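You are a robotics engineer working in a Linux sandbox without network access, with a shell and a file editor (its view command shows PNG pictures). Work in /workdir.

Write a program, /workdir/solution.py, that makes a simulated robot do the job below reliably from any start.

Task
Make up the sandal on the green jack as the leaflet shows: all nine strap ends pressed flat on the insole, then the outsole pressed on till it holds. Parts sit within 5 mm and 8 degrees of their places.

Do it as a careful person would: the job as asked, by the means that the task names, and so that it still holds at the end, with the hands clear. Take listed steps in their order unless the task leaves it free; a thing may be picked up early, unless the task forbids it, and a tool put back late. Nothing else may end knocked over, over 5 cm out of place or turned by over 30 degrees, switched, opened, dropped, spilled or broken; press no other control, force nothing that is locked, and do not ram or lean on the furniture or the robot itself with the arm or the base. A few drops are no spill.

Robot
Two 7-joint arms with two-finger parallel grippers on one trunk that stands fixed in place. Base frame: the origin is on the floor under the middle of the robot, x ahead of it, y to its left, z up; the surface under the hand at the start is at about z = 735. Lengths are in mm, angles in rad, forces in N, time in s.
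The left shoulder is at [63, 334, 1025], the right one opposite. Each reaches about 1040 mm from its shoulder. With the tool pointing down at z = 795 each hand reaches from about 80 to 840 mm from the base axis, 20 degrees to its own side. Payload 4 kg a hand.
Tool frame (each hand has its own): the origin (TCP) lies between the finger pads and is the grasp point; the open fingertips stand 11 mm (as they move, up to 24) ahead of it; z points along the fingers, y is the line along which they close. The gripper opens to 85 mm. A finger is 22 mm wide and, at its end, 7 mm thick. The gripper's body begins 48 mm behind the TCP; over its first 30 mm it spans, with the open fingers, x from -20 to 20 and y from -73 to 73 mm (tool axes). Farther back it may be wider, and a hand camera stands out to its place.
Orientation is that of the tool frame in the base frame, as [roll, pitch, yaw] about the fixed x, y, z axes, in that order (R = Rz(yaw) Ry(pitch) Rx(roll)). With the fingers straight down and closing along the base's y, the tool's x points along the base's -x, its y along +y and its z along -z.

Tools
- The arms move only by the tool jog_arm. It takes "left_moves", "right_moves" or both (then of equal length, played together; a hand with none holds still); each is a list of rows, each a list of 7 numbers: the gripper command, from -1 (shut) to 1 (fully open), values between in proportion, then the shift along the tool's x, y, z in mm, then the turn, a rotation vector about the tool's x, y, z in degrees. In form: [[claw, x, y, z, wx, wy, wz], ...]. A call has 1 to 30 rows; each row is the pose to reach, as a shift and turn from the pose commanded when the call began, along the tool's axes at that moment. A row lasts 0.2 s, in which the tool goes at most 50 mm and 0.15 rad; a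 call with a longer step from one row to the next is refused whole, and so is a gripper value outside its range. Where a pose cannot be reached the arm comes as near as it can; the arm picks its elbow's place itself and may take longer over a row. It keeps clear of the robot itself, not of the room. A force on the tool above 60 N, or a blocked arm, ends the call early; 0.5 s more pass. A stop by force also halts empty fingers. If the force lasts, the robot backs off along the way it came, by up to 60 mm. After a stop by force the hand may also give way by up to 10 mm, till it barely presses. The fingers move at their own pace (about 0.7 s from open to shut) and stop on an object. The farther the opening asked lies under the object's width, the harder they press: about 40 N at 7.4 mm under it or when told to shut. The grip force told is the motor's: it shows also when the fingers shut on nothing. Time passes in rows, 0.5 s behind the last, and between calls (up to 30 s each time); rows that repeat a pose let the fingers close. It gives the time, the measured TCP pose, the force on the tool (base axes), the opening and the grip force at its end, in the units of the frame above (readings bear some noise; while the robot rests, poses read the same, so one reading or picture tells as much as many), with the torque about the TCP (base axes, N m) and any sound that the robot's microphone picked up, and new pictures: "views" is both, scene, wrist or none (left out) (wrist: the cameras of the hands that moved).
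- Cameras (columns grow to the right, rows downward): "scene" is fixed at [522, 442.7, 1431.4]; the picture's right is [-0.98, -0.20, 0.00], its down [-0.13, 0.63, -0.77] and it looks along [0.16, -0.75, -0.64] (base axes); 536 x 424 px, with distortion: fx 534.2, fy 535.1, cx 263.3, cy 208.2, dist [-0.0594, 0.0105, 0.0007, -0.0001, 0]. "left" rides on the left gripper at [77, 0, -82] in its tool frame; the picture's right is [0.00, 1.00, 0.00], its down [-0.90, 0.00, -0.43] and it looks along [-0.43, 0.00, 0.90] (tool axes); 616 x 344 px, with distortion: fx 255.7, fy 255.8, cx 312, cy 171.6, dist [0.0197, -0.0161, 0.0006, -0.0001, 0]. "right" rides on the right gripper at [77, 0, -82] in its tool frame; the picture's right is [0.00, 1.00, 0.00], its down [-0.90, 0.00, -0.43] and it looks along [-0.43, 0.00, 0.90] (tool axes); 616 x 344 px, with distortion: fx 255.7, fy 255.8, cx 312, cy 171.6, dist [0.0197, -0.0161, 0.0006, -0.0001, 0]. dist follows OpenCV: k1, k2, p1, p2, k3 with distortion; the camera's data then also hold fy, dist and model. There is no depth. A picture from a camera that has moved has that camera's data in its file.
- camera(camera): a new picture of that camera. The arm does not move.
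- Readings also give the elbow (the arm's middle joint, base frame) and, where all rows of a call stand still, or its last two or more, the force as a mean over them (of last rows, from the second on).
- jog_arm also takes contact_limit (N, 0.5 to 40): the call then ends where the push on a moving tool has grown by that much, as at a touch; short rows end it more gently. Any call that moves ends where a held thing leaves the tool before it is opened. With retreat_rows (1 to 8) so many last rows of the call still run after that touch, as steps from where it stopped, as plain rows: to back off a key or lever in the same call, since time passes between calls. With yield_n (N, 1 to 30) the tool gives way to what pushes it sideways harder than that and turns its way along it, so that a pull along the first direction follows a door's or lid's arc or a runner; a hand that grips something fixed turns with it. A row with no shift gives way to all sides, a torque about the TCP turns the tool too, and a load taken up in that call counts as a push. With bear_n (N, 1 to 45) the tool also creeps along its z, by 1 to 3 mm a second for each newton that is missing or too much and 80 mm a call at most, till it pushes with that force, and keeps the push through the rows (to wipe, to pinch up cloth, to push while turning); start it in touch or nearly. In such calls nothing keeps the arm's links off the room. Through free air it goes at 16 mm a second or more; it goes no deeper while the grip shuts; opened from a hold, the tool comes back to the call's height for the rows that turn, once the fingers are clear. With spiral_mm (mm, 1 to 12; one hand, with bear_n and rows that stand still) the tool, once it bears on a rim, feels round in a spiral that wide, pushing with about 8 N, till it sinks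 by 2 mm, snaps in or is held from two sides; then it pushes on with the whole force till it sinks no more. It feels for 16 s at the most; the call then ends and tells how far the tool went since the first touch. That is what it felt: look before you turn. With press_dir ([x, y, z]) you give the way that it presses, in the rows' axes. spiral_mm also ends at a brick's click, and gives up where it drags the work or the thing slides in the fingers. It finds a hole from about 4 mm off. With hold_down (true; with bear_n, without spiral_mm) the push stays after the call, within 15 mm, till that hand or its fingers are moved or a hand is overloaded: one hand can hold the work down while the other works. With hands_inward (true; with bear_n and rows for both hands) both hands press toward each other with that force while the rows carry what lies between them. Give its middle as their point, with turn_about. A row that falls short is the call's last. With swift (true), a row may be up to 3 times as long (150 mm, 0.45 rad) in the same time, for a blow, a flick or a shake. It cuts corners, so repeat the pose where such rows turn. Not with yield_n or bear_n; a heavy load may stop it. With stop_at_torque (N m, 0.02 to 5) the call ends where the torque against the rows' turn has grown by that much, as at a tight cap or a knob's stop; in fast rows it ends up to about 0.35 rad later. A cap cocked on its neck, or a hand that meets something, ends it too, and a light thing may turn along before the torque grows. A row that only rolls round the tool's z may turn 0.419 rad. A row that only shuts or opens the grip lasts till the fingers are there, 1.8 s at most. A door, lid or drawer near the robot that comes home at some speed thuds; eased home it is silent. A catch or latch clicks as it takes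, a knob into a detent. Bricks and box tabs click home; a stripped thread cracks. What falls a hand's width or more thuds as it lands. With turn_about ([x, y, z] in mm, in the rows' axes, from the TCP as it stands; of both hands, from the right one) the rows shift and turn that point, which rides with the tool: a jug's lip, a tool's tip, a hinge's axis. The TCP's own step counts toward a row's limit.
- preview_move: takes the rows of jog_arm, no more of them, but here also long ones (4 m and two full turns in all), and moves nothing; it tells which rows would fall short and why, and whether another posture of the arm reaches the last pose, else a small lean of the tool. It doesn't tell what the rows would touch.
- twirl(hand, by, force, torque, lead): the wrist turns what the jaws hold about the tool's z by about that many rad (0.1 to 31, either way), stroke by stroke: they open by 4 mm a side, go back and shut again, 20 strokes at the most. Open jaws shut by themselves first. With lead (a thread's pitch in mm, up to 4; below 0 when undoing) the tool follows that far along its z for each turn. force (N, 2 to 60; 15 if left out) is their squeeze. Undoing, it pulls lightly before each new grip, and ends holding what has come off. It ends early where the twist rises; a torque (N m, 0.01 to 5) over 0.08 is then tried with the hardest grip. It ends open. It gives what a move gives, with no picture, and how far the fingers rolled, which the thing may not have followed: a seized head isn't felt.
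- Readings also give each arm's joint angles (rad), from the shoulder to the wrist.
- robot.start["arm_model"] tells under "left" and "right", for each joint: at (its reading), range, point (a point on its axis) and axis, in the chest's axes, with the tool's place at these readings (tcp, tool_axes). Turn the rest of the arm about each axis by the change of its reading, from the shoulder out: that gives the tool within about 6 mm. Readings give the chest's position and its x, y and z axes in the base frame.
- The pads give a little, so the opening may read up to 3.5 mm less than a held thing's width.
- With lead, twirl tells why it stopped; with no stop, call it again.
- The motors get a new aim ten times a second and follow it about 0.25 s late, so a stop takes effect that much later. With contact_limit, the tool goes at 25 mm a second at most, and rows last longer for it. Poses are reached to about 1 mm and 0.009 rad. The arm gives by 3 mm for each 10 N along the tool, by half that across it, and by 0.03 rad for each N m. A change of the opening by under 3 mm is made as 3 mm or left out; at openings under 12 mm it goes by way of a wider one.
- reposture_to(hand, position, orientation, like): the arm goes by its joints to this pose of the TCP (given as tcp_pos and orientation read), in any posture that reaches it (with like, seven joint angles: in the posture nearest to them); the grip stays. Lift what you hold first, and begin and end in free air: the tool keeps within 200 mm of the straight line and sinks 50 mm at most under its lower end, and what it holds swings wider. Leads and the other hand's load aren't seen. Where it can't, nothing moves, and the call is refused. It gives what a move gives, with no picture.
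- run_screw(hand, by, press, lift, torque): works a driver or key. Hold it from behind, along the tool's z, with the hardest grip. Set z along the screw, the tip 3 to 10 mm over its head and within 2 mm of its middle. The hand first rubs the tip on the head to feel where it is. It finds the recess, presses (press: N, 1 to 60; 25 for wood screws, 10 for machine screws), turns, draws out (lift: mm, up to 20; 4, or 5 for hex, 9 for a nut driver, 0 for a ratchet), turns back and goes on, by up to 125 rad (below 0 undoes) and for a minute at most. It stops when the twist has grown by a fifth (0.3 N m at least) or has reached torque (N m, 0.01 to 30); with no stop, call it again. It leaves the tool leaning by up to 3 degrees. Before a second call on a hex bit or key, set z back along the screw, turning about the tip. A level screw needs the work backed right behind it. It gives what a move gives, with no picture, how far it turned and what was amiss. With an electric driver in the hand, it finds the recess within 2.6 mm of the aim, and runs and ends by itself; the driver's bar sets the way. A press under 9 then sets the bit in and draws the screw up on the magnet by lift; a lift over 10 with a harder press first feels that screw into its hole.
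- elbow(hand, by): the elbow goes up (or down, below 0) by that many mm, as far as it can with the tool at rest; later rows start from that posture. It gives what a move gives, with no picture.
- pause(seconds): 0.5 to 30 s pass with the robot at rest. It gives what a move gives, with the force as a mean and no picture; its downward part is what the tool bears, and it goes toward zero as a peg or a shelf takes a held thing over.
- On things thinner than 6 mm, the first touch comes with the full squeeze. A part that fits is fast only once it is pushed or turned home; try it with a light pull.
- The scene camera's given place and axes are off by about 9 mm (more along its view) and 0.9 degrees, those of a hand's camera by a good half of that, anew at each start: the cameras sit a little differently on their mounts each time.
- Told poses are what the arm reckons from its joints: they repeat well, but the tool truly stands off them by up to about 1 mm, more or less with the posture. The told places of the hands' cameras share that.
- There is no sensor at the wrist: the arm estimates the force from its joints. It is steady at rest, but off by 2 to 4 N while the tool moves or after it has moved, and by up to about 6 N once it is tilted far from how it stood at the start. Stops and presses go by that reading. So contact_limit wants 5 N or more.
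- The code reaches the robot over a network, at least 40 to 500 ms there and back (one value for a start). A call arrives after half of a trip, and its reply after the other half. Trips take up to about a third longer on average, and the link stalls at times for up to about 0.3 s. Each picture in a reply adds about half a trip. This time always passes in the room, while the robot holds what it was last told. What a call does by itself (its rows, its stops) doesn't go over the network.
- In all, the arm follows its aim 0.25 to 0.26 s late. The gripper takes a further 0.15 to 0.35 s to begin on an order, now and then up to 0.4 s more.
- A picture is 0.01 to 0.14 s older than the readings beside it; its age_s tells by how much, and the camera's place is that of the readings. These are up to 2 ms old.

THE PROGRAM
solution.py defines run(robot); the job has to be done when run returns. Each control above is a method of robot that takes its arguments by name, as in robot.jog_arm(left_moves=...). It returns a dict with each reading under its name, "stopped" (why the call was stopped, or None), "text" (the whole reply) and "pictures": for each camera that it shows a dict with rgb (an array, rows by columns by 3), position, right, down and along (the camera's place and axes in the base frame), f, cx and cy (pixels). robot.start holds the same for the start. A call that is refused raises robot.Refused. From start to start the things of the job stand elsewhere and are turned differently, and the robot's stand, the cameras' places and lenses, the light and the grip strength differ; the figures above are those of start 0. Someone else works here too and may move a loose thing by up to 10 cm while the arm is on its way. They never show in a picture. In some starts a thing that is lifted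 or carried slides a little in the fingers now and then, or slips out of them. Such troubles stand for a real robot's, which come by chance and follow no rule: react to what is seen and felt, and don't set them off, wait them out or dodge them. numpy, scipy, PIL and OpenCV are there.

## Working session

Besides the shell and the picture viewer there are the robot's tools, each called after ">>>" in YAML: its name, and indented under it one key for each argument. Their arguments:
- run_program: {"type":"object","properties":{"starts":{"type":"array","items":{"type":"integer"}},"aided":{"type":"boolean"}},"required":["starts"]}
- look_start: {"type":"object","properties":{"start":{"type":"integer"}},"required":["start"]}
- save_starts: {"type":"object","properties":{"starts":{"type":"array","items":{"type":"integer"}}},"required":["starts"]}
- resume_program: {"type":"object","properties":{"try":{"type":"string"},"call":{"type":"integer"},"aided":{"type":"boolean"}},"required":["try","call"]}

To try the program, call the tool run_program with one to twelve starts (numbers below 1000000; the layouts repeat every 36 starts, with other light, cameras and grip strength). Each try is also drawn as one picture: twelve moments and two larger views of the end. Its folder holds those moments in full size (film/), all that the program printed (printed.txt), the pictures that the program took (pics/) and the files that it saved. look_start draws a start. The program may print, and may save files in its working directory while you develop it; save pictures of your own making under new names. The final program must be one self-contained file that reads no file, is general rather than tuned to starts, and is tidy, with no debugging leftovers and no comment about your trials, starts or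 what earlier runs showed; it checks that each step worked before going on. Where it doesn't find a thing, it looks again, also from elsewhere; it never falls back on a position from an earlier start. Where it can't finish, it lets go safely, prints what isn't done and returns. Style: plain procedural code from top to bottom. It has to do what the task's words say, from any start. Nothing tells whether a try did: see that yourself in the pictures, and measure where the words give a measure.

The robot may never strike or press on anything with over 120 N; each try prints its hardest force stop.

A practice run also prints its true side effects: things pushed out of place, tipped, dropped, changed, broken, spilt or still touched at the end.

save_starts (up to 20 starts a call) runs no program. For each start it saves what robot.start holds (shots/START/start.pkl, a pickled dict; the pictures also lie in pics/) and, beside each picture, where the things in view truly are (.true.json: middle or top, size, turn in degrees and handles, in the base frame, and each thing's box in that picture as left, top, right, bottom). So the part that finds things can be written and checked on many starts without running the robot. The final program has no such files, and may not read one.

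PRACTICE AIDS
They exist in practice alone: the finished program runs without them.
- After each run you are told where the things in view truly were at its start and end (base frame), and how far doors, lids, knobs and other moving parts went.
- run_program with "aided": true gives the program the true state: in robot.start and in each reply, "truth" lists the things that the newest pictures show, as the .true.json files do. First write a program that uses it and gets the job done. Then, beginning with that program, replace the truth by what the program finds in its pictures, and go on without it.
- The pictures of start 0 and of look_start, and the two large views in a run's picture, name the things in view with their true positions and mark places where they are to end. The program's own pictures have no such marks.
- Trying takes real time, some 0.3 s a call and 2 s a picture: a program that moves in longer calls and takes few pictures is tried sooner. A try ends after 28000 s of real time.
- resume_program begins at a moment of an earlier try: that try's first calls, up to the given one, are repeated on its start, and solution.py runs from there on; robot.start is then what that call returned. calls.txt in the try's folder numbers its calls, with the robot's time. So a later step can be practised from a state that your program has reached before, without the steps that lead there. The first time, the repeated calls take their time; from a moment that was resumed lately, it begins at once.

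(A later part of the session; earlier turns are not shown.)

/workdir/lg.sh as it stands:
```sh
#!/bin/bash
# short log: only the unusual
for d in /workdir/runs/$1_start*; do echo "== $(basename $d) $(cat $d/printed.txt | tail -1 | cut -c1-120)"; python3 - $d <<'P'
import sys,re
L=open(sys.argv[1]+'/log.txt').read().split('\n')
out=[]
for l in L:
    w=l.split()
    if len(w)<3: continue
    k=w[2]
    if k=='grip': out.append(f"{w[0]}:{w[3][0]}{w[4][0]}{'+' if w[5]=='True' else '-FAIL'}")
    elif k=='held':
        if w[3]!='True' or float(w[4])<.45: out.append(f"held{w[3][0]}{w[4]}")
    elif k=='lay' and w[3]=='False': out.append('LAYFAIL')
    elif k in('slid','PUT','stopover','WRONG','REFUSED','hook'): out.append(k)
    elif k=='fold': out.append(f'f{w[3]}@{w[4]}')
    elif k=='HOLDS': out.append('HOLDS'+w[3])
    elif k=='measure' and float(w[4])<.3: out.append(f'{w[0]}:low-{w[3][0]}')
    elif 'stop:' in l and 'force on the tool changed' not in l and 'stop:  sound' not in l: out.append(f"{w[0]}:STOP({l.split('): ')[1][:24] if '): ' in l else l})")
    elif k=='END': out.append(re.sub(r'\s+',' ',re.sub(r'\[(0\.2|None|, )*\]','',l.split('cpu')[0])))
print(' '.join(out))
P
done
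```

>>> run_program:
  starts: [101,104,106,108,109,110,111,112]
  aided: true

```text
start 101: the program ran to its end; ended at 621 s after 311 calls; force stops 0; side effects: none; picture: runs/038_start101/film.png
truly, at the start (base frame, mm): moulded upper middle [405.0, 97.0, 769.0], turned -65.0 degrees; drilled last middle [638.0, -256.0, 786.0], turned -30.0 degrees; cemented insole middle [794.0, -232.0, 749.0], turned -83.0 degrees; filled outsole middle [747.0, 3.0, 742.0], turned -73.0 degrees; peg block middle [617.0, -245.0, 753.0], turned -30.0 degrees; second strap end middle [454.0, 84.0, 810.0], turned to 125.0 degrees (shut 0.0, open 125.0); third strap end middle [461.0, 59.0, 810.0], turned to 125.0 degrees (shut 0.0, open 125.0); first strap end middle [444.0, 105.0, 810.0], turned to 125.0 degrees (shut 0.0, open 125.0); fourth strap end middle [447.0, 32.0, 810.0], turned to 125.0 degrees (shut 0.0, open 125.0); ninth strap end middle [424.0, 135.0, 811.0], turned to 125.0 degrees (shut 0.0, open 125.0); fifth strap end middle [417.0, 33.0, 810.0], turned to 125.0 degrees (shut 0.0, open 125.0); sixth strap end middle [395.0, 47.0, 810.0], turned to 125.0 degrees (shut 0.0, open 125.0); seventh strap end middle [381.0, 67.0, 810.0], turned to 125.0 degrees (shut 0.0, open 125.0); eighth strap end middle [366.0, 108.0, 811.0], turned to 125.0 degrees (shut 0.0, open 125.0); left footbed middle [609.0, -394.0, 750.0], turned 5.0 degrees; rib rest middle [608.0, -394.0, 741.0], turned 5.0 degrees
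truly, at the end (base frame, mm): moulded upper middle [619.0, -93.0, 819.0], turned 6.0 degrees; drilled last middle [616.0, -91.0, 816.0], turned 6.0 degrees; filled outsole middle [616.0, -92.0, 860.0], turned 6.0 degrees; polishing cloth middle [532.0, 341.0, 755.0], its own corners [[500.0, 457.0, 738.0], [529.0, 358.0, 736.0], [633.0, 242.0, 736.0], [483.0, 376.0, 748.0]], 20% lying open; left tread sole middle [618.0, -494.0, 742.0], turned 5.0 degrees; left footbed middle [609.0, -394.0, 750.0], turned 5.0 degrees; rib rest middle [608.0, -394.0, 741.0], turned 5.0 degrees
truly, parts that move: second strap end turns from 0 (shut) to 125 (open) degrees: 125 at the start, -0.7 to 125 on the way, 0.2 at the end; third strap end turns from 0 (shut) to 125 (open) degrees: 125 at the start, -0.4 to 125 on the way, 0.2 at the end; first strap end turns from 0 (shut) to 125 (open) degrees: 125 at the start, -1.1 to 125 on the way, 0.2 at the end; fourth strap end turns from 0 (shut) to 125 (open) degrees: 125 at the start, -0.6 to 125 on the way, 0.2 at the end; ninth strap end turns from 0 (shut) to 125 (open) degrees: 125 at the start, -0.9 to 125 on the way, 0.2 at the end; fifth strap end turns from 0 (shut) to 125 (open) degrees: 125 at the start, -0.7 to 125 on the way, 0.2 at the end; sixth strap end turns from 0 (shut) to 125 (open) degrees: 125 at the start, -0.9 to 125 on the way, 0.2 at the end; seventh strap end turns from 0 (shut) to 125 (open) degrees: 125 at the start, -0.8 to 125 on the way, 0.2 at the end
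The sandal is made up.

start 104: the program ran to its end; ended at 601 s after 336 calls; force stops 0; side effects: none; picture: runs/038_start104/film.png
truly, at the start (base frame, mm): moulded upper middle [646.0, 91.0, 769.0], turned -2.0 degrees; drilled last middle [760.0, -78.0, 786.0], turned 7.0 degrees; cemented insole middle [921.0, -35.0, 749.0], turned -67.0 degrees; filled outsole middle [804.0, 253.0, 742.0], turned -58.0 degrees; ninth strap end middle [621.0, 126.0, 811.0], turned to 125.0 degrees (shut 0.0, open 125.0); first strap end middle [658.0, 129.0, 810.0], turned to 125.0 degrees (shut 0.0, open 125.0); eighth strap end middle [619.0, 61.0, 811.0], turned to 125.0 degrees (shut 0.0, open 125.0); second strap end middle [681.0, 129.0, 810.0], turned to 125.0 degrees (shut 0.0, open 125.0); polishing cloth middle [488.0, 412.0, 755.0], its own corners [[409.0, 502.0, 738.0], [478.0, 426.0, 736.0], [621.0, 367.0, 736.0], [428.0, 423.0, 748.0]], 20% lying open; third strap end middle [705.0, 123.0, 810.0], turned to 125.0 degrees (shut 0.0, open 125.0); toe rest middle [663.0, 156.0, 753.0], turned -4.0 degrees; fourth strap end middle [724.0, 99.0, 810.0], turned to 125.0 degrees (shut 0.0, open 125.0)
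truly, at the end (base frame, mm): moulded upper middle [752.0, 57.0, 819.0], turned 31.0 degrees; drilled last middle [750.0, 58.0, 816.0], turned 31.0 degrees; filled outsole middle [749.0, 57.0, 860.0], turned 32.0 degrees; polishing cloth middle [488.0, 412.0, 755.0], its own corners [[409.0, 502.0, 738.0], [478.0, 426.0, 736.0], [621.0, 367.0, 736.0], [428.0, 423.0, 748.0]], 20% lying open; wax stick middle [501.0, 654.0, 764.0], turned -59.0 degrees; cream jar middle [465.0, 714.0, 755.0], turned 121.0 degrees; shoe brush middle [414.0, 800.0, 752.0], turned -59.0 degrees
truly, parts that move: ninth strap end turns from 0 (shut) to 125 (open) degrees: 125 at the start, -0 to 125 on the way, 0.2 at the end; first strap end turns from 0 (shut) to 125 (open) degrees: 125 at the start, -0.3 to 125 on the way, 0.2 at the end; eighth strap end turns from 0 (shut) to 125 (open) degrees: 125 at the start, -0.2 to 125 on the way, 0.2 at the end; second strap end turns from 0 (shut) to 125 (open) degrees: 125 at the start, -0.4 to 125 on the way, 0.2 at the end; third strap end turns from 0 (shut) to 125 (open) degrees: 125 at the start, -0.5 to 125 on the way, 0.2 at the end; fourth strap end turns from 0 (shut) to 125 (open) degrees: 125 at the start, -0.6 to 125 on the way, 0.2 at the end; sixth strap end turns from 0 (shut) to 125 (open) degrees: 125 at the start, -0.7 to 125 on the way, 0.2 at the end; seventh strap end turns from 0 (shut) to 125 (open) degrees: 125 at the start, -0.4 to 125 on the way, 0.2 at the end
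The sandal is made up.

start 106: the program ran to its end; ended at 559 s after 310 calls; force stops 0; side effects: none; picture: runs/038_start106/film.png
truly, at the start (base frame, mm): moulded upper middle [648.0, -132.0, 781.0], turned -35.0 degrees; drilled last middle [658.0, -425.0, 786.0], turned -21.0 degrees; cemented insole middle [804.0, -341.0, 749.0], turned -95.0 degrees; filled outsole middle [830.0, -133.0, 742.0], turned -85.0 degrees; ninth strap end middle [645.0, -90.0, 823.0], turned to 125.0 degrees (shut 0.0, open 125.0); eighth strap end middle [608.0, -142.0, 823.0], turned to 125.0 degrees (shut 0.0, open 125.0); first strap end middle [678.0, -106.0, 822.0], turned to 125.0 degrees (shut 0.0, open 125.0); seventh strap end middle [642.0, -171.0, 822.0], turned to 125.0 degrees (shut 0.0, open 125.0); second strap end middle [697.0, -120.0, 822.0], turned to 125.0 degrees (shut 0.0, open 125.0); sixth strap end middle [665.0, -181.0, 822.0], turned to 125.0 degrees (shut 0.0, open 125.0); third strap end middle [715.0, -137.0, 822.0], turned to 125.0 degrees (shut 0.0, open 125.0); left footbed middle [584.0, -531.0, 750.0], turned -9.0 degrees; fifth strap end middle [690.0, -182.0, 822.0], turned to 125.0 degrees (shut 0.0, open 125.0); peg block middle [636.0, -418.0, 753.0], turned -21.0 degrees; rib rest middle [584.0, -531.0, 741.0], turned -9.0 degrees; fourth strap end middle [716.0, -168.0, 822.0], turned to 125.0 degrees (shut 0.0, open 125.0)
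truly, at the end (base frame, mm): moulded upper middle [667.0, -242.0, 819.0], turned -9.0 degrees; drilled last middle [666.0, -240.0, 816.0], turned -9.0 degrees; cemented insole middle [665.0, -239.0, 850.0], turned -10.0 degrees; filled outsole middle [665.0, -239.0, 860.0], turned -9.0 degrees; left footbed middle [584.0, -531.0, 750.0], turned -9.0 degrees; rib rest middle [584.0, -531.0, 741.0], turned -9.0 degrees; left tread sole middle [569.0, -630.0, 742.0], turned -9.0 degrees; peg block middle [636.0, -418.0, 753.0], turned -21.0 degrees
truly, parts that move: ninth strap end turns from 0 (shut) to 125 (open) degrees: 125 at the start, -0.3 to 125 on the way, 0.2 at the end; eighth strap end turns from 0 (shut) to 125 (open) degrees: 125 at the start, -0.3 to 125 on the way, 0.2 at the end; first strap end turns from 0 (shut) to 125 (open) degrees: 125 at the start, -0.3 to 125 on the way, 0.2 at the end; seventh strap end turns from 0 (shut) to 125 (open) degrees: 125 at the start, -0.2 to 125 on the way, 0.2 at the end; second strap end turns from 0 (shut) to 125 (open) degrees: 125 at the start, -0.5 to 125 on the way, 0.2 at the end; sixth strap end turns from 0 (shut) to 125 (open) degrees: 125 at the start, -0.7 to 125 on the way, 0.2 at the end; third strap end turns from 0 (shut) to 125 (open) degrees: 125 at the start, -0.4 to 125 on the way, 0.2 at the end; fifth strap end turns from 0 (shut) to 125 (open) degrees: 125 at the start, -0.6 to 125 on the way, 0.2 at the end
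The sandal is made up.

start 108: the program ran to its end; ended at 552 s after 306 calls; force stops 0; side effects: none; picture: runs/038_start108/film.png
truly, at the start (base frame, mm): moulded upper middle [567.0, -36.0, 769.0], turned -157.0 degrees; drilled last middle [536.0, -341.0, 786.0], turned -38.0 degrees; cemented insole middle [759.0, -328.0, 749.0], turned -123.0 degrees; filled outsole middle [824.0, -131.0, 742.0], turned 102.0 degrees; fifth strap end middle [503.0, -45.0, 810.0], turned to 125.0 degrees (shut 0.0, open 125.0); sixth strap end middle [517.0, -24.0, 810.0], turned to 125.0 degrees (shut 0.0, open 125.0); fourth strap end middle [500.0, -75.0, 810.0], turned to 125.0 degrees (shut 0.0, open 125.0); seventh strap end middle [538.0, -10.0, 810.0], turned to 125.0 degrees (shut 0.0, open 125.0); third strap end middle [527.0, -90.0, 810.0], turned to 125.0 degrees (shut 0.0, open 125.0); second strap end middle [551.0, -84.0, 810.0], turned to 125.0 degrees (shut 0.0, open 125.0); eighth strap end middle [580.0, 2.0, 811.0], turned to 125.0 degrees (shut 0.0, open 125.0); first strap end middle [573.0, -75.0, 810.0], turned to 125.0 degrees (shut 0.0, open 125.0); peg block middle [517.0, -327.0, 753.0], turned -38.0 degrees; left footbed middle [593.0, -507.0, 750.0], turned -6.0 degrees; ninth strap end middle [604.0, -57.0, 811.0], turned to 125.0 degrees (shut 0.0, open 125.0); rib rest middle [593.0, -507.0, 741.0], turned -6.0 degrees
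truly, at the end (base frame, mm): moulded upper middle [661.0, -214.0, 819.0], turned -6.0 degrees; drilled last middle [659.0, -212.0, 816.0], turned -6.0 degrees; cemented insole middle [659.0, -212.0, 850.0], turned -6.0 degrees; filled outsole middle [659.0, -212.0, 860.0], turned -6.0 degrees; peg block middle [517.0, -327.0, 753.0], turned -38.0 degrees; left footbed middle [593.0, -507.0, 750.0], turned -6.0 degrees; rib rest middle [593.0, -507.0, 741.0], turned -6.0 degrees; left tread sole middle [583.0, -607.0, 742.0], turned -6.0 degrees
truly, parts that move: fifth strap end turns from 0 (shut) to 125 (open) degrees: 125 at the start, -0.7 to 125 on the way, 0.2 at the end; sixth strap end turns from 0 (shut) to 125 (open) degrees: 125 at the start, -0.8 to 125 on the way, 0.2 at the end; fourth strap end turns from 0 (shut) to 125 (open) degrees: 125 at the start, -0.7 to 125 on the way, 0.2 at the end; seventh strap end turns from 0 (shut) to 125 (open) degrees: 125 at the start, -0.7 to 125 on the way, 0.2 at the end; third strap end turns from 0 (shut) to 125 (open) degrees: 125 at the start, -0.6 to 125 on the way, 0.2 at the end; second strap end turns from 0 (shut) to 125 (open) degrees: 125 at the start, -0.5 to 125 on the way, 0.2 at the end; eighth strap end turns from 0 (shut) to 125 (open) degrees: 125 at the start, -0.5 to 125 on the way, 0.2 at the end; first strap end turns from 0 (shut) to 125 (open) degrees: 125 at the start, -0.8 to 125 on the way, 0.2 at the end
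The sandal is made up.

start 109: the program ran to its end; ended at 599 s after 309 calls; force stops 0; side effects: none; picture: runs/038_start109/film.png
truly, at the start (base frame, mm): moulded upper middle [734.0, -162.0, 771.0], turned -117.0 degrees; drilled last middle [507.0, -213.0, 786.0], turned 27.0 degrees; cemented insole middle [793.0, -228.0, 749.0], turned -89.0 degrees; filled outsole middle [782.0, -6.0, 742.0], turned -88.0 degrees; peg block middle [487.0, -224.0, 753.0], turned 27.0 degrees; seventh strap end middle [702.0, -191.0, 807.0], turned to 125.0 degrees (shut 0.0, open 125.0); sixth strap end middle [696.0, -211.0, 793.0], turned to 125.0 degrees (shut 0.0, open 125.0); left footbed middle [604.0, -424.0, 750.0], turned 2.0 degrees; fifth strap end middle [701.0, -230.0, 778.0], turned to 125.0 degrees (shut 0.0, open 125.0); eighth strap end middle [723.0, -159.0, 828.0], turned to 125.0 degrees (shut 0.0, open 125.0); rib rest middle [604.0, -424.0, 741.0], turned 2.0 degrees; toe rest middle [603.0, 27.0, 753.0], turned 2.0 degrees; fourth strap end middle [719.0, -248.0, 762.0], turned to 125.0 degrees (shut 0.0, open 125.0); third strap end middle [748.0, -239.0, 763.0], turned to 124.2 degrees (shut 0.0, open 125.0); polishing cloth middle [564.0, 314.0, 755.0], its own corners [[537.0, 432.0, 738.0], [561.0, 332.0, 736.0], [659.0, 211.0, 736.0], [516.0, 352.0, 748.0]], 20% lying open; second strap end middle [762.0, -220.0, 773.0], turned to 125.0 degrees (shut 0.0, open 125.0)
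truly, at the end (base frame, mm): moulded upper middle [628.0, -124.0, 819.0], turned 3.0 degrees; drilled last middle [626.0, -122.0, 816.0], turned 3.0 degrees; filled outsole middle [627.0, -123.0, 860.0], turned 3.0 degrees; left tread sole middle [608.0, -524.0, 742.0], turned 2.0 degrees; left footbed middle [604.0, -424.0, 750.0], turned 2.0 degrees; rib rest middle [604.0, -424.0, 741.0], turned 2.0 degrees; polishing cloth middle [564.0, 314.0, 755.0], its own corners [[537.0, 432.0, 738.0], [561.0, 332.0, 736.0], [659.0, 211.0, 736.0], [516.0, 352.0, 748.0]], 20% lying open; small punch middle [365.0, 838.0, 765.0], turned -88.0 degrees; small punch middle [409.0, 840.0, 765.0], turned -88.0 degrees; peg block middle [486.0, -224.0, 753.0], turned 27.0 degrees; medium punch middle [453.0, 841.0, 765.0], turned -88.0 degrees; wax stick middle [690.0, 521.0, 764.0], turned -88.0 degrees; cream jar middle [687.0, 591.0, 755.0], turned 92.0 degrees
truly, parts that move: seventh strap end turns from 0 (shut) to 125 (open) degrees: 125 at the start, -0.5 to 125 on the way, 0.2 at the end; sixth strap end turns from 0 (shut) to 125 (open) degrees: 125 at the start, -0.7 to 125 on the way, 0.2 at the end; fifth strap end turns from 0 (shut) to 125 (open) degrees: 125 at the start, -0.5 to 125 on the way, 0.2 at the end; eighth strap end turns from 0 (shut) to 125 (open) degrees: 125 at the start, -0.5 to 125 on the way, 0.2 at the end; fourth strap end turns from 0 (shut) to 125 (open) degrees: 125 at the start, -0.6 to 125 on the way, 0.2 at the end; third strap end turns from 0 (shut) to 125 (open) degrees: 124.2 at the start, -0.3 to 124.3 on the way, 0.2 at the end; second strap end turns from 0 (shut) to 125 (open) degrees: 125 at the start, -0.4 to 125 on the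 way, 0.2 at the end; first strap end turns from 0 (shut) to 125 (open) degrees: 125 at the start, -0.7 to 125 on the way, 0.2 at the end
The sandal is made up.

start 110: the program ran to its end; ended at 689 s after 335 calls; force stops 0; side effects: none; picture: runs/038_start110/film.png
truly, at the start (base frame, mm): moulded upper middle [534.0, 167.0, 769.0], turned -92.0 degrees; drilled last middle [574.0, -201.0, 786.0], turned -15.0 degrees; cemented insole middle [775.0, -104.0, 749.0], turned -98.0 degrees; filled outsole middle [708.0, 145.0, 742.0], turned -101.0 degrees; peg block middle [551.0, -196.0, 753.0], turned -15.0 degrees; seventh strap end middle [499.0, 151.0, 810.0], turned to 125.0 degrees (shut 0.0, open 125.0); sixth strap end middle [503.0, 126.0, 810.0], turned to 125.0 degrees (shut 0.0, open 125.0); fifth strap end middle [516.0, 104.0, 810.0], turned to 125.0 degrees (shut 0.0, open 125.0); eighth strap end middle [504.0, 194.0, 811.0], turned to 125.0 degrees (shut 0.0, open 125.0); fourth strap end middle [542.0, 89.0, 810.0], turned to 125.0 degrees (shut 0.0, open 125.0); third strap end middle [567.0, 108.0, 810.0], turned to 125.0 degrees (shut 0.0, open 125.0); second strap end middle [572.0, 132.0, 810.0], turned to 125.0 degrees (shut 0.0, open 125.0); first strap end middle [572.0, 155.0, 810.0], turned to 125.0 degrees (shut 0.0, open 125.0); ninth strap end middle [569.0, 192.0, 811.0], turned to 125.0 degrees (shut 0.0, open 125.0); left footbed middle [660.0, -321.0, 750.0], turned 13.0 degrees; rib rest middle [659.0, -321.0, 741.0], turned 13.0 degrees
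truly, at the end (base frame, mm): moulded upper middle [629.0, -22.0, 819.0], turned 13.0 degrees; drilled last middle [628.0, -20.0, 816.0], turned 13.0 degrees; cemented insole middle [626.0, -22.0, 850.0], turned 13.0 degrees; filled outsole middle [626.0, -22.0, 860.0], turned 13.0 degrees; polishing cloth middle [486.0, 398.0, 755.0], its own corners [[438.0, 508.0, 738.0], [480.0, 414.0, 736.0], [598.0, 314.0, 736.0], [432.0, 426.0, 748.0]], 20% lying open
truly, parts that move: seventh strap end turns from 0 (shut) to 125 (open) degrees: 125 at the start, -0.6 to 125 on the way, 0.2 at the end; sixth strap end turns from 0 (shut) to 125 (open) degrees: 125 at the start, -0.8 to 125 on the way, 0.2 at the end; fifth strap end turns from 0 (shut) to 125 (open) degrees: 125 at the start, -0.5 to 125 on the way, 0.2 at the end; eighth strap end turns from 0 (shut) to 125 (open) degrees: 125 at the start, -0.5 to 125 on the way, 0.2 at the end; fourth strap end turns from 0 (shut) to 125 (open) degrees: 125 at the start, -0.5 to 125 on the way, 0.2 at the end; third strap end turns from 0 (shut) to 125 (open) degrees: 125 at the start, -0.2 to 125 on the way, 0.2 at the end; second strap end turns from 0 (shut) to 125 (open) degrees: 125 at the start, -0.6 to 125 on the way, 0.2 at the end; first strap end turns from 0 (shut) to 125 (open) degrees: 125 at the start, -0.9 to 125 on the way, 0.2 at the end
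The sandal is made up.

start 111: the program ran to its end; ended at 558 s after 289 calls; force stops 0; side effects: none; picture: runs/038_start111/film.png
truly, at the start (base frame, mm): moulded upper middle [444.0, -80.0, 769.0], turned -15.0 degrees; drilled last middle [531.0, -241.0, 786.0], turned 23.0 degrees; cemented insole middle [741.0, -267.0, 749.0], turned -51.0 degrees; filled outsole middle [785.0, -11.0, 742.0], turned 94.0 degrees; left footbed middle [616.0, -412.0, 750.0], turned 6.0 degrees; rib rest middle [616.0, -412.0, 741.0], turned 6.0 degrees; peg block middle [510.0, -251.0, 753.0], turned 23.0 degrees; ninth strap end middle [428.0, -41.0, 811.0], turned to 125.0 degrees (shut 0.0, open 125.0); first strap end middle [464.0, -46.0, 810.0], turned to 125.0 degrees (shut 0.0, open 125.0); left tread sole middle [626.0, -511.0, 742.0], turned 6.0 degrees; eighth strap end middle [411.0, -103.0, 811.0], turned to 125.0 degrees (shut 0.0, open 125.0); second strap end middle [486.0, -52.0, 810.0], turned to 125.0 degrees (shut 0.0, open 125.0); sixth strap end middle [476.0, -121.0, 810.0], turned to 125.0 degrees (shut 0.0, open 125.0); seventh strap end middle [451.0, -119.0, 810.0], turned to 125.0 degrees (shut 0.0, open 125.0); third strap end middle [509.0, -63.0, 810.0], turned to 125.0 degrees (shut 0.0, open 125.0); fifth strap end middle [500.0, -113.0, 810.0], turned to 125.0 degrees (shut 0.0, open 125.0)
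truly, at the end (base frame, mm): moulded upper middle [624.0, -111.0, 819.0], turned 6.0 degrees; drilled last middle [622.0, -108.0, 816.0], turned 6.0 degrees; cemented insole middle [620.0, -110.0, 850.0], turned 6.0 degrees; filled outsole middle [620.0, -110.0, 860.0], turned 6.0 degrees; polishing cloth middle [534.0, 323.0, 755.0], its own corners [[501.0, 438.0, 738.0], [531.0, 340.0, 736.0], [635.0, 225.0, 736.0], [484.0, 358.0, 748.0]], 20% lying open; left tread sole middle [626.0, -511.0, 742.0], turned 6.0 degrees; left footbed middle [616.0, -412.0, 750.0], turned 6.0 degrees; peg block middle [510.0, -251.0, 753.0], turned 23.0 degrees
truly, parts that move: ninth strap end turns from 0 (shut) to 125 (open) degrees: 125 at the start, -0.5 to 125 on the way, 0.2 at the end; first strap end turns from 0 (shut) to 125 (open) degrees: 125 at the start, -0.6 to 125 on the way, 0.2 at the end; eighth strap end turns from 0 (shut) to 125 (open) degrees: 125 at the start, -0.7 to 125 on the way, 0.2 at the end; second strap end turns from 0 (shut) to 125 (open) degrees: 125 at the start, -0.7 to 125 on the way, 0.2 at the end; sixth strap end turns from 0 (shut) to 125 (open) degrees: 125 at the start, -0.7 to 125 on the way, 0.2 at the end; seventh strap end turns from 0 (shut) to 125 (open) degrees: 125 at the start, -0.8 to 125 on the way, 0.2 at the end; third strap end turns from 0 (shut) to 125 (open) degrees: 125 at the start, -0.3 to 125 on the way, 0.2 at the end; fifth strap end turns from 0 (shut) to 125 (open) degrees: 125 at the start, -0.4 to 125 on the way, 0.2 at the end
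The sandal is made up.

start 112: the program ran to its end; ended at 725 s after 397 calls; force stops 0; side effects: none; picture: runs/038_start112/film.png
truly, at the start (base frame, mm): moulded upper middle [540.0, -59.0, 770.0], turned 27.0 degrees; drilled last middle [577.0, -268.0, 786.0], turned 33.0 degrees; cemented insole middle [753.0, -289.0, 749.0], turned -68.0 degrees; filled outsole middle [821.0, -36.0, 742.0], turned 105.0 degrees; ninth strap end middle [534.0, -45.0, 827.0], turned to 125.0 degrees (shut 0.0, open 125.0); first strap end middle [560.0, -26.0, 811.0], turned to 125.0 degrees (shut 0.0, open 125.0); second strap end middle [579.0, -17.0, 800.0], turned to 125.0 degrees (shut 0.0, open 125.0); third strap end middle [599.0, -10.0, 787.0], turned to 125.0 degrees (shut 0.0, open 125.0); eighth strap end middle [551.0, -103.0, 806.0], turned to 125.0 degrees (shut 0.0, open 125.0); toe rest middle [560.0, 3.0, 753.0], turned 0.0 degrees; fourth strap end middle [621.0, -25.0, 770.0], turned to 125.0 degrees (shut 0.0, open 125.0); seventh strap end middle [586.0, -89.0, 783.0], turned to 124.7 degrees (shut 0.0, open 125.0); sixth strap end middle [604.0, -75.0, 773.0], turned to 125.0 degrees (shut 0.0, open 125.0); fifth strap end middle [617.0, -54.0, 768.0], turned to 125.0 degrees (shut 0.0, open 125.0); peg block middle [558.0, -281.0, 753.0], turned 33.0 degrees; left footbed middle [642.0, -423.0, 750.0], turned 1.0 degrees
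truly, at the end (base frame, mm): moulded upper middle [672.0, -123.0, 819.0], turned 2.0 degrees; drilled last middle [670.0, -121.0, 816.0], turned 2.0 degrees; cemented insole middle [669.0, -122.0, 850.0], turned 3.0 degrees; filled outsole middle [669.0, -122.0, 860.0], turned 2.0 degrees; left tread sole middle [644.0, -523.0, 742.0], turned 1.0 degrees; left footbed middle [642.0, -423.0, 750.0], turned 1.0 degrees; peg block middle [558.0, -281.0, 753.0], turned 33.0 degrees; polishing cloth middle [615.0, 316.0, 755.0], its own corners [[590.0, 433.0, 738.0], [613.0, 333.0, 736.0], [708.0, 211.0, 736.0], [567.0, 354.0, 748.0]], 20% lying open
truly, parts that move: ninth strap end turns from 0 (shut) to 125 (open) degrees: 125 at the start, -0.5 to 125 on the way, 0.2 at the end; first strap end turns from 0 (shut) to 125 (open) degrees: 125 at the start, -0.5 to 126.5 on the way, 0.2 at the end; second strap end turns from 0 (shut) to 125 (open) degrees: 125 at the start, -0.5 to 125 on the way, 0.2 at the end; third strap end turns from 0 (shut) to 125 (open) degrees: 125 at the start, -0.4 to 125 on the way, 0.2 at the end; eighth strap end turns from 0 (shut) to 125 (open) degrees: 125 at the start, -0.5 to 125 on the way, 0.2 at the end; fourth strap end turns from 0 (shut) to 125 (open) degrees: 125 at the start, -0.4 to 125 on the way, 0.2 at the end; seventh strap end turns from 0 (shut) to 125 (open) degrees: 124.7 at the start, -0.5 to 124.7 on the way, 0.2 at the end; sixth strap end turns from 0 (shut) to 125 (open) degrees: 125 at the start, -0.8 to 125 on the way, 0.2 at the end
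The sandal is made up.
```

```bash
cd /workdir && export OMP_NUM_THREADS=1 OPENBLAS_NUM_THREADS=1; ./lg.sh 038; python t_out.py 38 | cut -d'|' -f2-
```

```text
== 038_start101 The sandal is made up.
60:ur+ 95:lr+ 129:ir+ 227:ir+ slid 257:ol+ 302:ol+ HOLDSTrue 311 621s END u[ 8.1 -0.8 84.7 0.9] l[ 5.3 1.5 81.7 0.9] i[ 5.2 0.5 115.7 0.9] o[ 5.2 0.5 125.7 0.9] 
== 038_start104 The sandal is made up.
stopover stopover 59:il+ 94:ul+ 127:lr+ 161:ir-FAIL 168:low-i 173:ir+ 287:ol+ 315:STOP(the arm was blocked; the) 327:ol+ HOLDSTrue 336 601s END u[ 5.2 -1.6 84.7 0.2] l[ 4. 0.2 81.7 0.2] i[ 2.6 -0.1 115.7 1.2] o[ 2.6 -0.1 125.7 1.2] 
== 038_start106 The sandal is made up.
59:ur+ 95:lr+ 128:ir+ 228:ir+ slid 258:ol+ 301:ol+ HOLDSTrue 310 558s END u[ 8.1 -2.3 84.7 -0.2] l[ 6.8 -0.5 81.7 -0.2] i[ 5.6 0.4 115.7 -1.2] o[ 5.6 0.4 125.7 -0.2] 
== 038_start108 The sandal is made up.
stopover 58:ur+ 94:lr+ 128:ir+ 230:ir+ slid stopover 257:or+ 297:or+ HOLDSTrue 306 552s END u[ 7.8 -2.6 84.7 -0.1] l[ 5.6 -0.8 81.7 -0.1] i[ 5.6 -0.8 115.7 -0.1] o[ 5.6 -0.8 125.7 -0.1] 
== 038_start109 The sandal is made up.
59:ur+ 93:lr+ 126:ir+ 226:ir+ slid 257:ol+ 300:ol+ HOLDSTrue 309 599s END u[ 6.3 -1.8 84.7 0.7] l[ 4.4 0.2 81.7 0.7] i[ 5.3 -0.8 115.7 0.7] o[ 5.3 -0.8 125.7 0.7] 
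== 038_start110 The sandal is made up.
stopover 58:ur+ 94:lr+ stopover 128:ir+ 154:ir+ 255:ir+ slid 283:ol+ 312:STOP(the arm was blocked; the) 326:ol+ HOLDSTrue 335 689s END u[ 7.3 -2.3 84.7 0.2] l[ 6.8 -0.1 81.7 0.2] i[ 4.4 -1.6 115.7 0.2] o[ 4.4 -1.6 125.7 0.2] 
== 038_start111 The sandal is made up.
58:ur+ 94:lr+ 128:ir+ 240:or+ 280:or+ HOLDSTrue 289 558s END u[ 7.6 -2.1 84.7 0.5] l[ 5.9 1.1 81.7 0.5] i[ 3.7 -0.7 115.7 0.5] o[ 3.7 -0.7 125.7 0.5] 
== 038_start112 The sandal is made up.
stopover stopover 61:ol+ heldT0.36 heldF0.10 LAYFAIL PUT stopover 92:ol+ heldT0.43 130:ul+ 165:lr+ 199:ir+ 228:ir+ slid 317:ir+ slid 346:or+ 375:STOP(the arm was blocked; the) 388:or+ HOLDSTrue 397 725s END u[ 7.6 -1.2 84.7 0.9] l[ 5.7 0.8 81.7 0.9] i[ 4.6 -0.2 115.7 1.9] o[ 4.6 -0.2 125.7 0.9] 
 up [0. 0. 0.] in [-1. 0.1 0. ] | o-i [-0.1 -1. 11. -0. ] mid 0.7
 up [ 0.3 -0.3 -0.1] in [ 0.9 -0.5 0. ] | o-i [-0.5 -0.8 11. 0. ] mid -0.2Traceback (most recent call last):
  File "/workdir/t_out.py", line 20, in <module>
    f=[C[k]['reply'][h+'_force'][2] for k in (i-3,i-2,i-1)]; z=[C[k]['reply'][h+'_tcp_pos'][2] for k in (i-3,i-2,i-1)]
       ~~~~~~~~~~~~~^^^^^^^^^^^^
KeyError: 'left_force'
```

```bash
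cd /workdir && cat p/h_press.py && cat p/i_run.py
```

```text
# ---------------------------------------------------------------------------- pressing

TIP_EDGE = (-11, 0, fingertip(0))  # the shut fingertips' edge that is lowest when the hand leans


def presser(points):
    """A hand that reaches the points with its shut fingers leaning toward its shoulder, and
    its pose when the fingertips' edge is at the origin."""
    options = []
    for hand, lean in product(HANDS, (15, 22, 30, 38)):
        x, y, _ = np.mean(points, 0) - shoulder(hand)
        pose = frame(angles=(0, -lean, np.degrees(np.arctan2(y, x)))) @ pointing_down((0, 0, 0), 180)
        pose = pose @ frame(np.negative(TIP_EDGE))
        cost = strain(hand, [frame(point) @ pose for point in points]).max()
        options.append((cost + lean / 8 + np.hypot(x, y) / 200, hand, pose))
    return min(options, key=lambda option: option[0])[1:]


def fold(hand, stance, strap, height):
    """Sweeps a strap's end inward with the fingertips and presses it down to a height over its fold."""
    upper, (hinge, out, across) = world["poses"]["upper"], strap_axes(strap)
    out, across = upper[:3, :3] @ out, upper[:3, :3] @ across
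    height -= np.interp(hinge[0], (20, 60), (0, 2))  # the last gives a little toward the toe
    hinge = carry(upper, hinge) - 3 * across * (across @ stance[:3, 0])
    tips = carry(stance, hand_hull(0))
    start = (tips[tips[:, 2] < 15] @ -out).max() + 14

    def at(outward, up):
        return frame(hinge + outward * out + (0, 0, up)) @ stance

    return (move(hand, at(start, 24), step=25) and move(hand, at(start, 6), step=8, hold=1)
            and move(hand, at(-8.5, 6), step=5) and move(hand, at(-8.5, height), step=2, hold=3)
            and move(hand, at(-8.5, 24), step=10))


def lies_flat(strap, views):
    """Whether a strap's end covers the insole's yellow rim, and shows its edges there."""
    upper = world["poses"]["upper"]
    spots = carry(upper, strap_axes(strap)[0] + np.outer((0.65, 0.75), strap_end(strap, True)))
    yellow = np.hstack([colours_at(view, "yellow", spots) for view in views])
    flat, standing = [sum(edge_hits(view, carry(upper, end_edges(strap, way))).sum() for view in views)
                      for way in (True, False)]
    return len(yellow) > 0 and yellow.mean() < 0.4 and flat > 0.7 * standing


def follow_upper(views):
    """Measures the upper anew: it has a little play on the last."""
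    level = raised(flattened(world["poses"]["upper"]), seat_of("upper")[2, 3])
    world["poses"]["upper"] = refine(world["shapes"]["upper"], level, views, (3, 3, 1, 0.5, 0.5, 2), COARSE[2:],
                                     things_but("upper"))[1]


def fold_ends():
    """Folds eight ends and then the ninth. Those that spring back are pressed again, deeper."""
    hand, stance = presser([carry(world["poses"]["upper"], strap_axes(strap)[0]) + (20, 0, 24) for strap in STRAPS])
    see_with(hand)
    heights, folded = {strap: [0.5, -1.5, -4, -7] for strap in STRAPS}, []
    while True:
        views = close_views(hand, raised(world["poses"]["upper"], FOLD_Z), 190)
        world["shapes"]["upper"] = upper_shape(folded)
        follow_upper(views)
        folded = [strap for strap in STRAPS if lies_flat(strap, views)]
        if folded == STRAPS:
            world["shapes"]["upper"] = upper_shape(folded)
            return hand
        travel(hand, frame(carry(world["poses"]["upper"], (0, 0, FOLD_Z + 35))) @ stance, gap=0)
        for strap in [strap for strap in STRAPS[:8] if strap not in folded] or STRAPS[8:]:
            if not (heights[strap] and fold(hand, stance, strap, heights[strap].pop(0))):
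                raise RuntimeError(f"strap end {STRAPS.index(strap) + 1} does not stay flat")
            folded.append(strap)


def press_outsole():
    """Bears on the outsole's cross. The arm gives way outward, so the push aims a little inward."""
    cross = carry(world["poses"]["outsole"], (-12, 0, 7))
    hand, stance = presser([cross + (0, 0, 30)])
    park(other(hand))
    touch = frame(cross) @ stance
    travel(hand, raised(touch, 20), gap=0)
    settle(hand, raised(touch, 10))
    move(hand, raised(touch, -8), step=2, contact_limit=5)
    push = unit(0.3 * unit((shoulder(hand) - cross) * (1, 1, 0)) - (0, 0, 1))
    move(hand, hold=29, bear_n=45, press_dir=(push @ tool(hand)[:3, :3]).tolist())
    move(hand, frame(-55 * push) @ tool(hand), step=10)


def upper_rose(before, after):
    """Whether the upper has moved up between two views from one place."""
    pose = world["poses"]["upper"]
    edges = edges_seen(world["shapes"]["upper"], pose, eye_of(before)[:3, 3], things_but("upper"))[:, :3]
    points = np.vstack([carry(raised(pose, z), edges[edges[:, 2] < VAMP_TOP]) for z in range(-3, 4)])
    old, new = [view["tone"] - cv2.GaussianBlur(view["tone"], (0, 0), 3) for view in (before, after)]
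    old = sample(old, project(before, points)[0])
    stayed, rose = [abs(sample(new, project(after, points + (0, 0, rise))[0]) - old).sum() for rise in (0, 5)]
    return stayed > 0.55 * rose


def outsole_holds(hand):
    """Lifts the outsole a little, while the other hand's camera sees whether the upper comes along."""
    for _ in range(3):
        locate("outsole", hand)
        plan = plan_for("outsole", world["poses"]["outsole"], hand)
        hand = plan["hand"] or other(hand)
        if plan["hand"] and grip("outsole", plan):
            break
    else:
        raise RuntimeError("the outsole could not be gripped to try whether it holds")
    rest, watcher = tool(hand), other(hand)
    before = look(watcher, world["poses"]["upper"][:3, 3], 300, (55 if watcher == "right" else -55, 0, 0))
    move(hand, raised(rest, 7), step=2, hold=3)
    holds = upper_rose(before, snap(watcher))
    move(hand, raised(rest, -1), step=2, hold=1, contact_limit=8)
    let_go(hand, JAWS["outsole"][2])
    park(watcher)
    return holds


def bond():
    """Lays the outsole on and presses it. Tells whether it holds; if not, it is taken off again."""
    hand = hand_for("outsole")
    follow_upper(locate("insole", hand))
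    hand = place("outsole", hand)
    distance, angle = apart(flattened(world["poses"]["outsole"]), flattened(seat_of("insole")))
    if distance < 3.8 and angle < 5:
        press_outsole()
        if outsole_holds(hand):
            return True
    plan = stopover("outsole", hand)
    bring("outsole", plan, locate("outsole", plan["hand"] or hand))
    return False


# ----------------------------------------------------------------------------- the job

def begin(robot):
    start = robot.start
    world.update(robot=robot, reading=start, arm=start["arm_model"], chest=np.array(start["chest position"]),
                 grip=dict.fromkeys(HANDS, 1.0), held={}, poses={}, jack={},
                 mount_error=dict.fromkeys(HANDS, np.eye(4)),
                 grasps={name: list(grasps(name)) for name in ORDER}, failed={name: [] for name in ORDER})
    world["mount"] = {hand: inv(tool(hand)) @ camera_pose(start["pictures"][hand]) for hand in HANDS}
    world["shapes"] = dict(jack=jack_shape(), upper=upper_shape(), last=last_shape(), insole=insole_shape(),
                           outsole=outsole_shape())


def clear_off():
    for hand in list(world["held"]):
        put_back(hand)
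    for hand in HANDS:
        park(hand)


def run(robot):
    begin(robot)
    to_do = ["upper on the jack", "last on the pin", "insole on the last", "strap ends flat", "outsole pressed on"]
    try:
        find_jack()
        for name in SOLES:
            free_sole(name)
        for name in ("upper", "last", "insole"):
            place(name, hand_for(name))
            to_do.pop(0)
        for _ in range(6):
            hand = fold_ends()
            to_do = to_do[-1:]
            place("insole", hand, 1.6)
            if bond():
                print("The sandal is made up.")
                break
        else:
            raise RuntimeError("the outsole does not hold")
    except (RuntimeError, robot.Refused) as trouble:
        print(f"Stopped: {trouble}. Not done: {', '.join(to_do)}.")
    try:
        clear_off()
    except (RuntimeError, robot.Refused) as trouble:
        print(f"The hands could not be taken away: {trouble}.")
```

```bash
cd /workdir && export OMP_NUM_THREADS=1 OPENBLAS_NUM_THREADS=1; ls; ls runs 2>/dev/null | tail -20; cat cl.py; cat mk.sh
```

```text
__pycache__
a.txt
ba.py
calall.py
cam.py
cl.py
e1.py
e2.py
e3.py
ed.py
f.sh
fit.py
g.sh
hook.py
hook2.py
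jack.pkl
jack_cam.pkl
jack_tcp.pkl
kin.py
layouts.pkl
lg.sh
lib0.py
mcal.py
mjack.py
mk.sh
mklay.py
mlast.py
mlast2.py
mont.py
mupper.py
o0.txt
o1.txt
off.py
p
p_025
p_026
p_030
p_033
parts.pkl
parts2.pkl
pics
plantest.py
refit.py
res.py
resume.py
runs
rv.py
shots
solution.py
src
start0
straps.pkl
sv.py
t.py
t1.py
t2.py
t3.py
t4.py
t4_0.pkl
t4_1.pkl
t4s.py
t5.py
t6.py
t7.py
t_cal.py
t_cal2.py
t_cross.py
t_cross2.py
t_cross3.py
t_out.py
t_pred.py
t_press.py
t_rose.py
t_wb.py
t_wb2.py
t_wb3.py
truth.py
tt.py
upper.pkl
v
x.py
033_start26
033_start27
033_start28
034_start24
034_start25
034_start26
034_start29
034_start30
034_start35
035_start24
036_start24
037_start35
038_start101
038_start104
038_start106
038_start108
038_start109
038_start110
038_start111
038_start112
exec(open("rv.py").read())
import re
C=calls(sys.argv[1]); a,b=int(sys.argv[2]),int(sys.argv[3]); N=sys.argv[4:]
for e in C:
    if a<=e['n']<=b:
        if e['kind']=='jog_arm':
            h='left' if 'left_moves' in e['kw'] else 'right'; r=e['reply']; m=e['kw'][h+'_moves']
            s=f"{e['n']} {r['time']:.1f} {e['where'][-14:]} {h[0]} {np.array(r[h+'_tcp_pos'])} {np.degrees(r[h+'_orientation']).round()} F{np.array(r[h+'_force'])} gap {r[h+'_finger_gap']}/{(m[-1][0]+1)*42.5:.0f} {r[h+'_grasp_force']}N n{len(m)} {(r['stopped'] or '')[11:52]} {r.get('sound') or ''}"
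        else: s=f"{e['n']} pic "+' '.join(f"{n} {e['truth'][NAMES[n]]['centre']} yaw {e['truth'][NAMES[n]]['yaw']} tilt {e['truth'][NAMES[n]]['tilt']}" for n in N if NAMES[n] in e.get('truth',{}))
        print(re.sub(r'\s+',' ',s))
#!/bin/bash
cd /workdir; cat p/*.py "$@" > solution.py; python -m py_compile solution.py && wc -l solution.py
```

```bash
cd /workdir && export OMP_NUM_THREADS=1 OPENBLAS_NUM_THREADS=1; python cl.py 038_start104 312 317; echo; python cl.py 038_start110 309 314; echo; python cl.py 038_start112 372 377; python t_press.py 38; python t_press.py 34
```

```text
312 550.3 outsole/travel l [744. 50. 913.3] [-180. -15. -22.] F[ 0. -2.7 -0.3] gap 0.0/0 25.4N n9 
313 551.3 outsole/settle l [744.4 49.8 903.3] [180. -15. -23.] F[ 0.2 -2.8 -0.8] gap 0.0/0 25.4N n2 
314 553.5 /press_outsole l [744.5 50. 893.9] [180. -15. -23.] F[ 0.8 -3.4 1.7] gap 0.0/0 25.8N n9 row 8 (left hand): the force on the tool 
315 560.6 /press_outsole l [742.8 50.8 892.9] [-180. -18. -23.] F[-1.3 -2.5 4. ] gap 0.0/0 33.9N n30 row 30 (left hand): the arm was blocked; 
316 562.4 /press_outsole l [757.4 44.9 944.1] [-180. -18. -23.] F[ 0.9 -1.3 -2.2] gap 0.0/0 25.9N n6 
317 564.9 ws/look/travel l [701.4 115.3 981.5] [154. -16. 8.] F[-0.1 -2.8 1.2] gap 84.7/85 0.0N n9 

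309 626.2 outsole/travel r [618. -21.1 913.3] [180. -15. 29.] F[ 0.1 -0.7 0.9] gap 0.0/0 35.2N n21 
310 627.7 outsole/settle r [618.1 -21. 902.8] [180. -15. 29.] F[-0.8 1.3 0.1] gap 0.0/0 35.2N n3 
311 630.2 /press_outsole r [618.9 -21.1 894.3] [180. -15. 29.] F[-2.5 3.2 0.3] gap 0.0/0 32.7N n10 row 9 (right hand): the force on the tool 
312 637.5 /press_outsole r [617.6 -22.1 893.5] [180. -18. 29.] F[-2.3 2.1 2.1] gap 0.0/0 32.8N n30 row 30 (right hand): the arm was blocked; 
313 639.6 /press_outsole r [632.3 -14.1 944.8] [180. -18. 29.] F[-1.4 2.6 1.1] gap 0.0/0 34.5N n6 
314 644.6 ws/park/travel r [ 339.3 -509.3 1030.7] [180. 0. 0.] F[ 0.7 1.8 -0.3] gap 0.0/0 34.6N n21 

372 671.6 outsole/settle r [ 660.8 -119.2 905.4] [-180. -15. 20.] F[-0.5 -1.2 -0.5] gap 0.0/0 36.6N n2 
373 672.7 outsole/settle r [ 660.8 -119.3 903.7] [-180. -15. 20.] F[-0.4 0.3 -0.6] gap 0.0/0 36.5N n2 
374 675.0 /press_outsole r [ 661.8 -118.8 895. ] [-180. -15. 19.] F[-1. 0.8 0. ] gap 0.0/0 35.0N n9 row 8 (right hand): the force on the tool 
375 682.2 /press_outsole r [ 661.9 -119. 894.2] [180. -18. 19.] F[-3.6 -0.3 3.3] gap 0.0/0 34.6N n30 row 30 (right hand): the arm was blocked; 
376 684.1 /press_outsole r [ 676.4 -113.8 946.3] [-180. -18. 19.] F[-1.3 0.8 0.1] gap 0.0/0 36.5N n6 
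377 686.6 ws/look/travel r [621.6 -65. 982.8] [154. -16. 8.] F[-2. -1.6 0.6] gap 85.3/85 0.0N n9 
038/101 r T R592 tip[ 0.1 0.2 -1.8] F[-2.1 0.4] o-i[-0.4 -0.9 11. ] 0 do[0.4 0.9] di[0. 0.] 
038/104 l T R734 tip[-0.3 0.2 -1.2] F[-0.2 -2.8] o-i[ 0.4 -0.9 11. ] 0 do[-1.3 0.5] di[-0.9 -0.4] 
038/106 r T R598 tip[-0.2 -0.2 -1.9] F[ 1.6 -0.1] o-i[ 0.2 1. 11. ] 2 do[-0.2 -1. ] di[0. 0.] 
038/108 r T R597 tip[-0.3 -0.5 -1.9] F[-1.2 -0.3] o-i[ 0. 0. 11.] 0 do[0. 0.] di[0. 0.] 
038/109 r T R592 tip[-0.4 0.1 -2. ] F[-0.7 1.6] o-i[-0.4 -0.9 11. ] 0 do[0. 0.] di[-0.4 -0.9] 
038/110 r T R634 tip[-0.3 -0.2 -1. ] F[-1. 3.] o-i[-0.5 -0.9 11. ] 0 do[-1.4 -0.4] di[-1.9 -1.3] 
038/111 r T R589 tip[-0.1 -0.3 -2.2] F[ 0.7 -0.6] o-i[-0.9 0.4 11. ] 0 do[ 0.9 -0.4] di[0. 0.] 
038/112 r T R632 tip[ 1.5 -0.3 -1. ] F[-3.5 0.9] o-i[ 0. 0. 11.] -1 do[-0.9 0.3] di[-0.9 0.3] 
034/24 r F R553 tip[ 1.6 -0.2 -0.8] F[-6.8 -0.5] o-i[-1. 0.3 12. ] -1 do[ 1. -0.3] di[0. 0.] 
034/24 r T R551 tip[ 1.2 -0.4 -1.8] F[-5.5 0.5] o-i[ 0. 0. 11.] 0 do[ 1. -0.3] di[ 1. -0.3] 
034/25 r T R553 tip[ 0.8 -0.5 -1.9] F[-6.2 2.3] o-i[-0.3 -1. 11. ] -1 do[0. 0.] di[-0.3 -1. ] 
034/26 r F R612 tip[ 1.4 0.2 -1. ] F[-9.4 1.2] o-i[ 0.4 0.9 12. ] 1 do[ 0.9 -0.4] di[1.3 0.5] 
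034/26 r T R610 tip[ 1.3 0.5 -1.8] F[-6.7 0.1] o-i[ 0. 0. 11.] 0 do[ 0.9 -0.4] di[ 0.9 -0.4] 
034/29 r F R593 tip[ 1. 0.1 -0.6] F[-6.3 1.8] o-i[ 2.2 0.1 11. ] -1 do[1.3 0.5] di[0. 0.] 
034/29 r T R590 tip[ 1.7 -0.3 -1.9] F[-2.7 2. ] o-i[ 0. 0. 11.] 2 do[0. 0.] di[0. 0.] 
034/30 r T R637 tip[ 1.7 0.4 -1.9] F[-9.3 0.3] o-i[ 0.9 -0.3 11. ] -2 do[1.3 0.6] di[2.2 0.3] 
034/35 r T R621 tip[ 1.4 0.2 -1.6] F[-4. 0.2] o-i[ 0. 0. 11.] 0 do[ 0.9 -0.4] di[ 0.9 -0.4] 
038/101 r T R592 tip[ 0.1 0.2 -1.8] F[-2.1 0.4] o-i[-0.4 -0.9 11. ] 0 do[0.4 0.9] di[0. 0.] 
038/104 l T R734 tip[-0.3 0.2 -1.2] F[-0.2 -2.8] o-i[ 0.4 -0.9 11. ] 0 do[-1.3 0.5] di[-0.9 -0.4] 
038/106 r T R598 tip[-0.2 -0.2 -1.9] F[ 1.6 -0.1] o-i[ 0.2 1. 11. ] 2 do[-0.2 -1. ] di[0. 0.] 
038/108 r T R597 tip[-0.3 -0.5 -1.9] F[-1.2 -0.3] o-i[ 0. 0. 11.] 0 do[0. 0.] di[0. 0.] 
038/109 r T R592 tip[-0.4 0.1 -2. ] F[-0.7 1.6] o-i[-0.4 -0.9 11. ] 0 do[0. 0.] di[-0.4 -0.9] 
038/110 r T R634 tip[-0.3 -0.2 -1. ] F[-1. 3.] o-i[-0.5 -0.9 11. ] 0 do[-1.4 -0.4] di[-1.9 -1.3] 
038/111 r T R589 tip[-0.1 -0.3 -2.2] F[ 0.7 -0.6] o-i[-0.9 0.4 11. ] 0 do[ 0.9 -0.4] di[0. 0.] 
038/112 r T R632 tip[ 1.5 -0.3 -1. ] F[-3.5 0.9] o-i[ 0. 0. 11.] -1 do[-0.9 0.3] di[-0.9 0.3] 
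```

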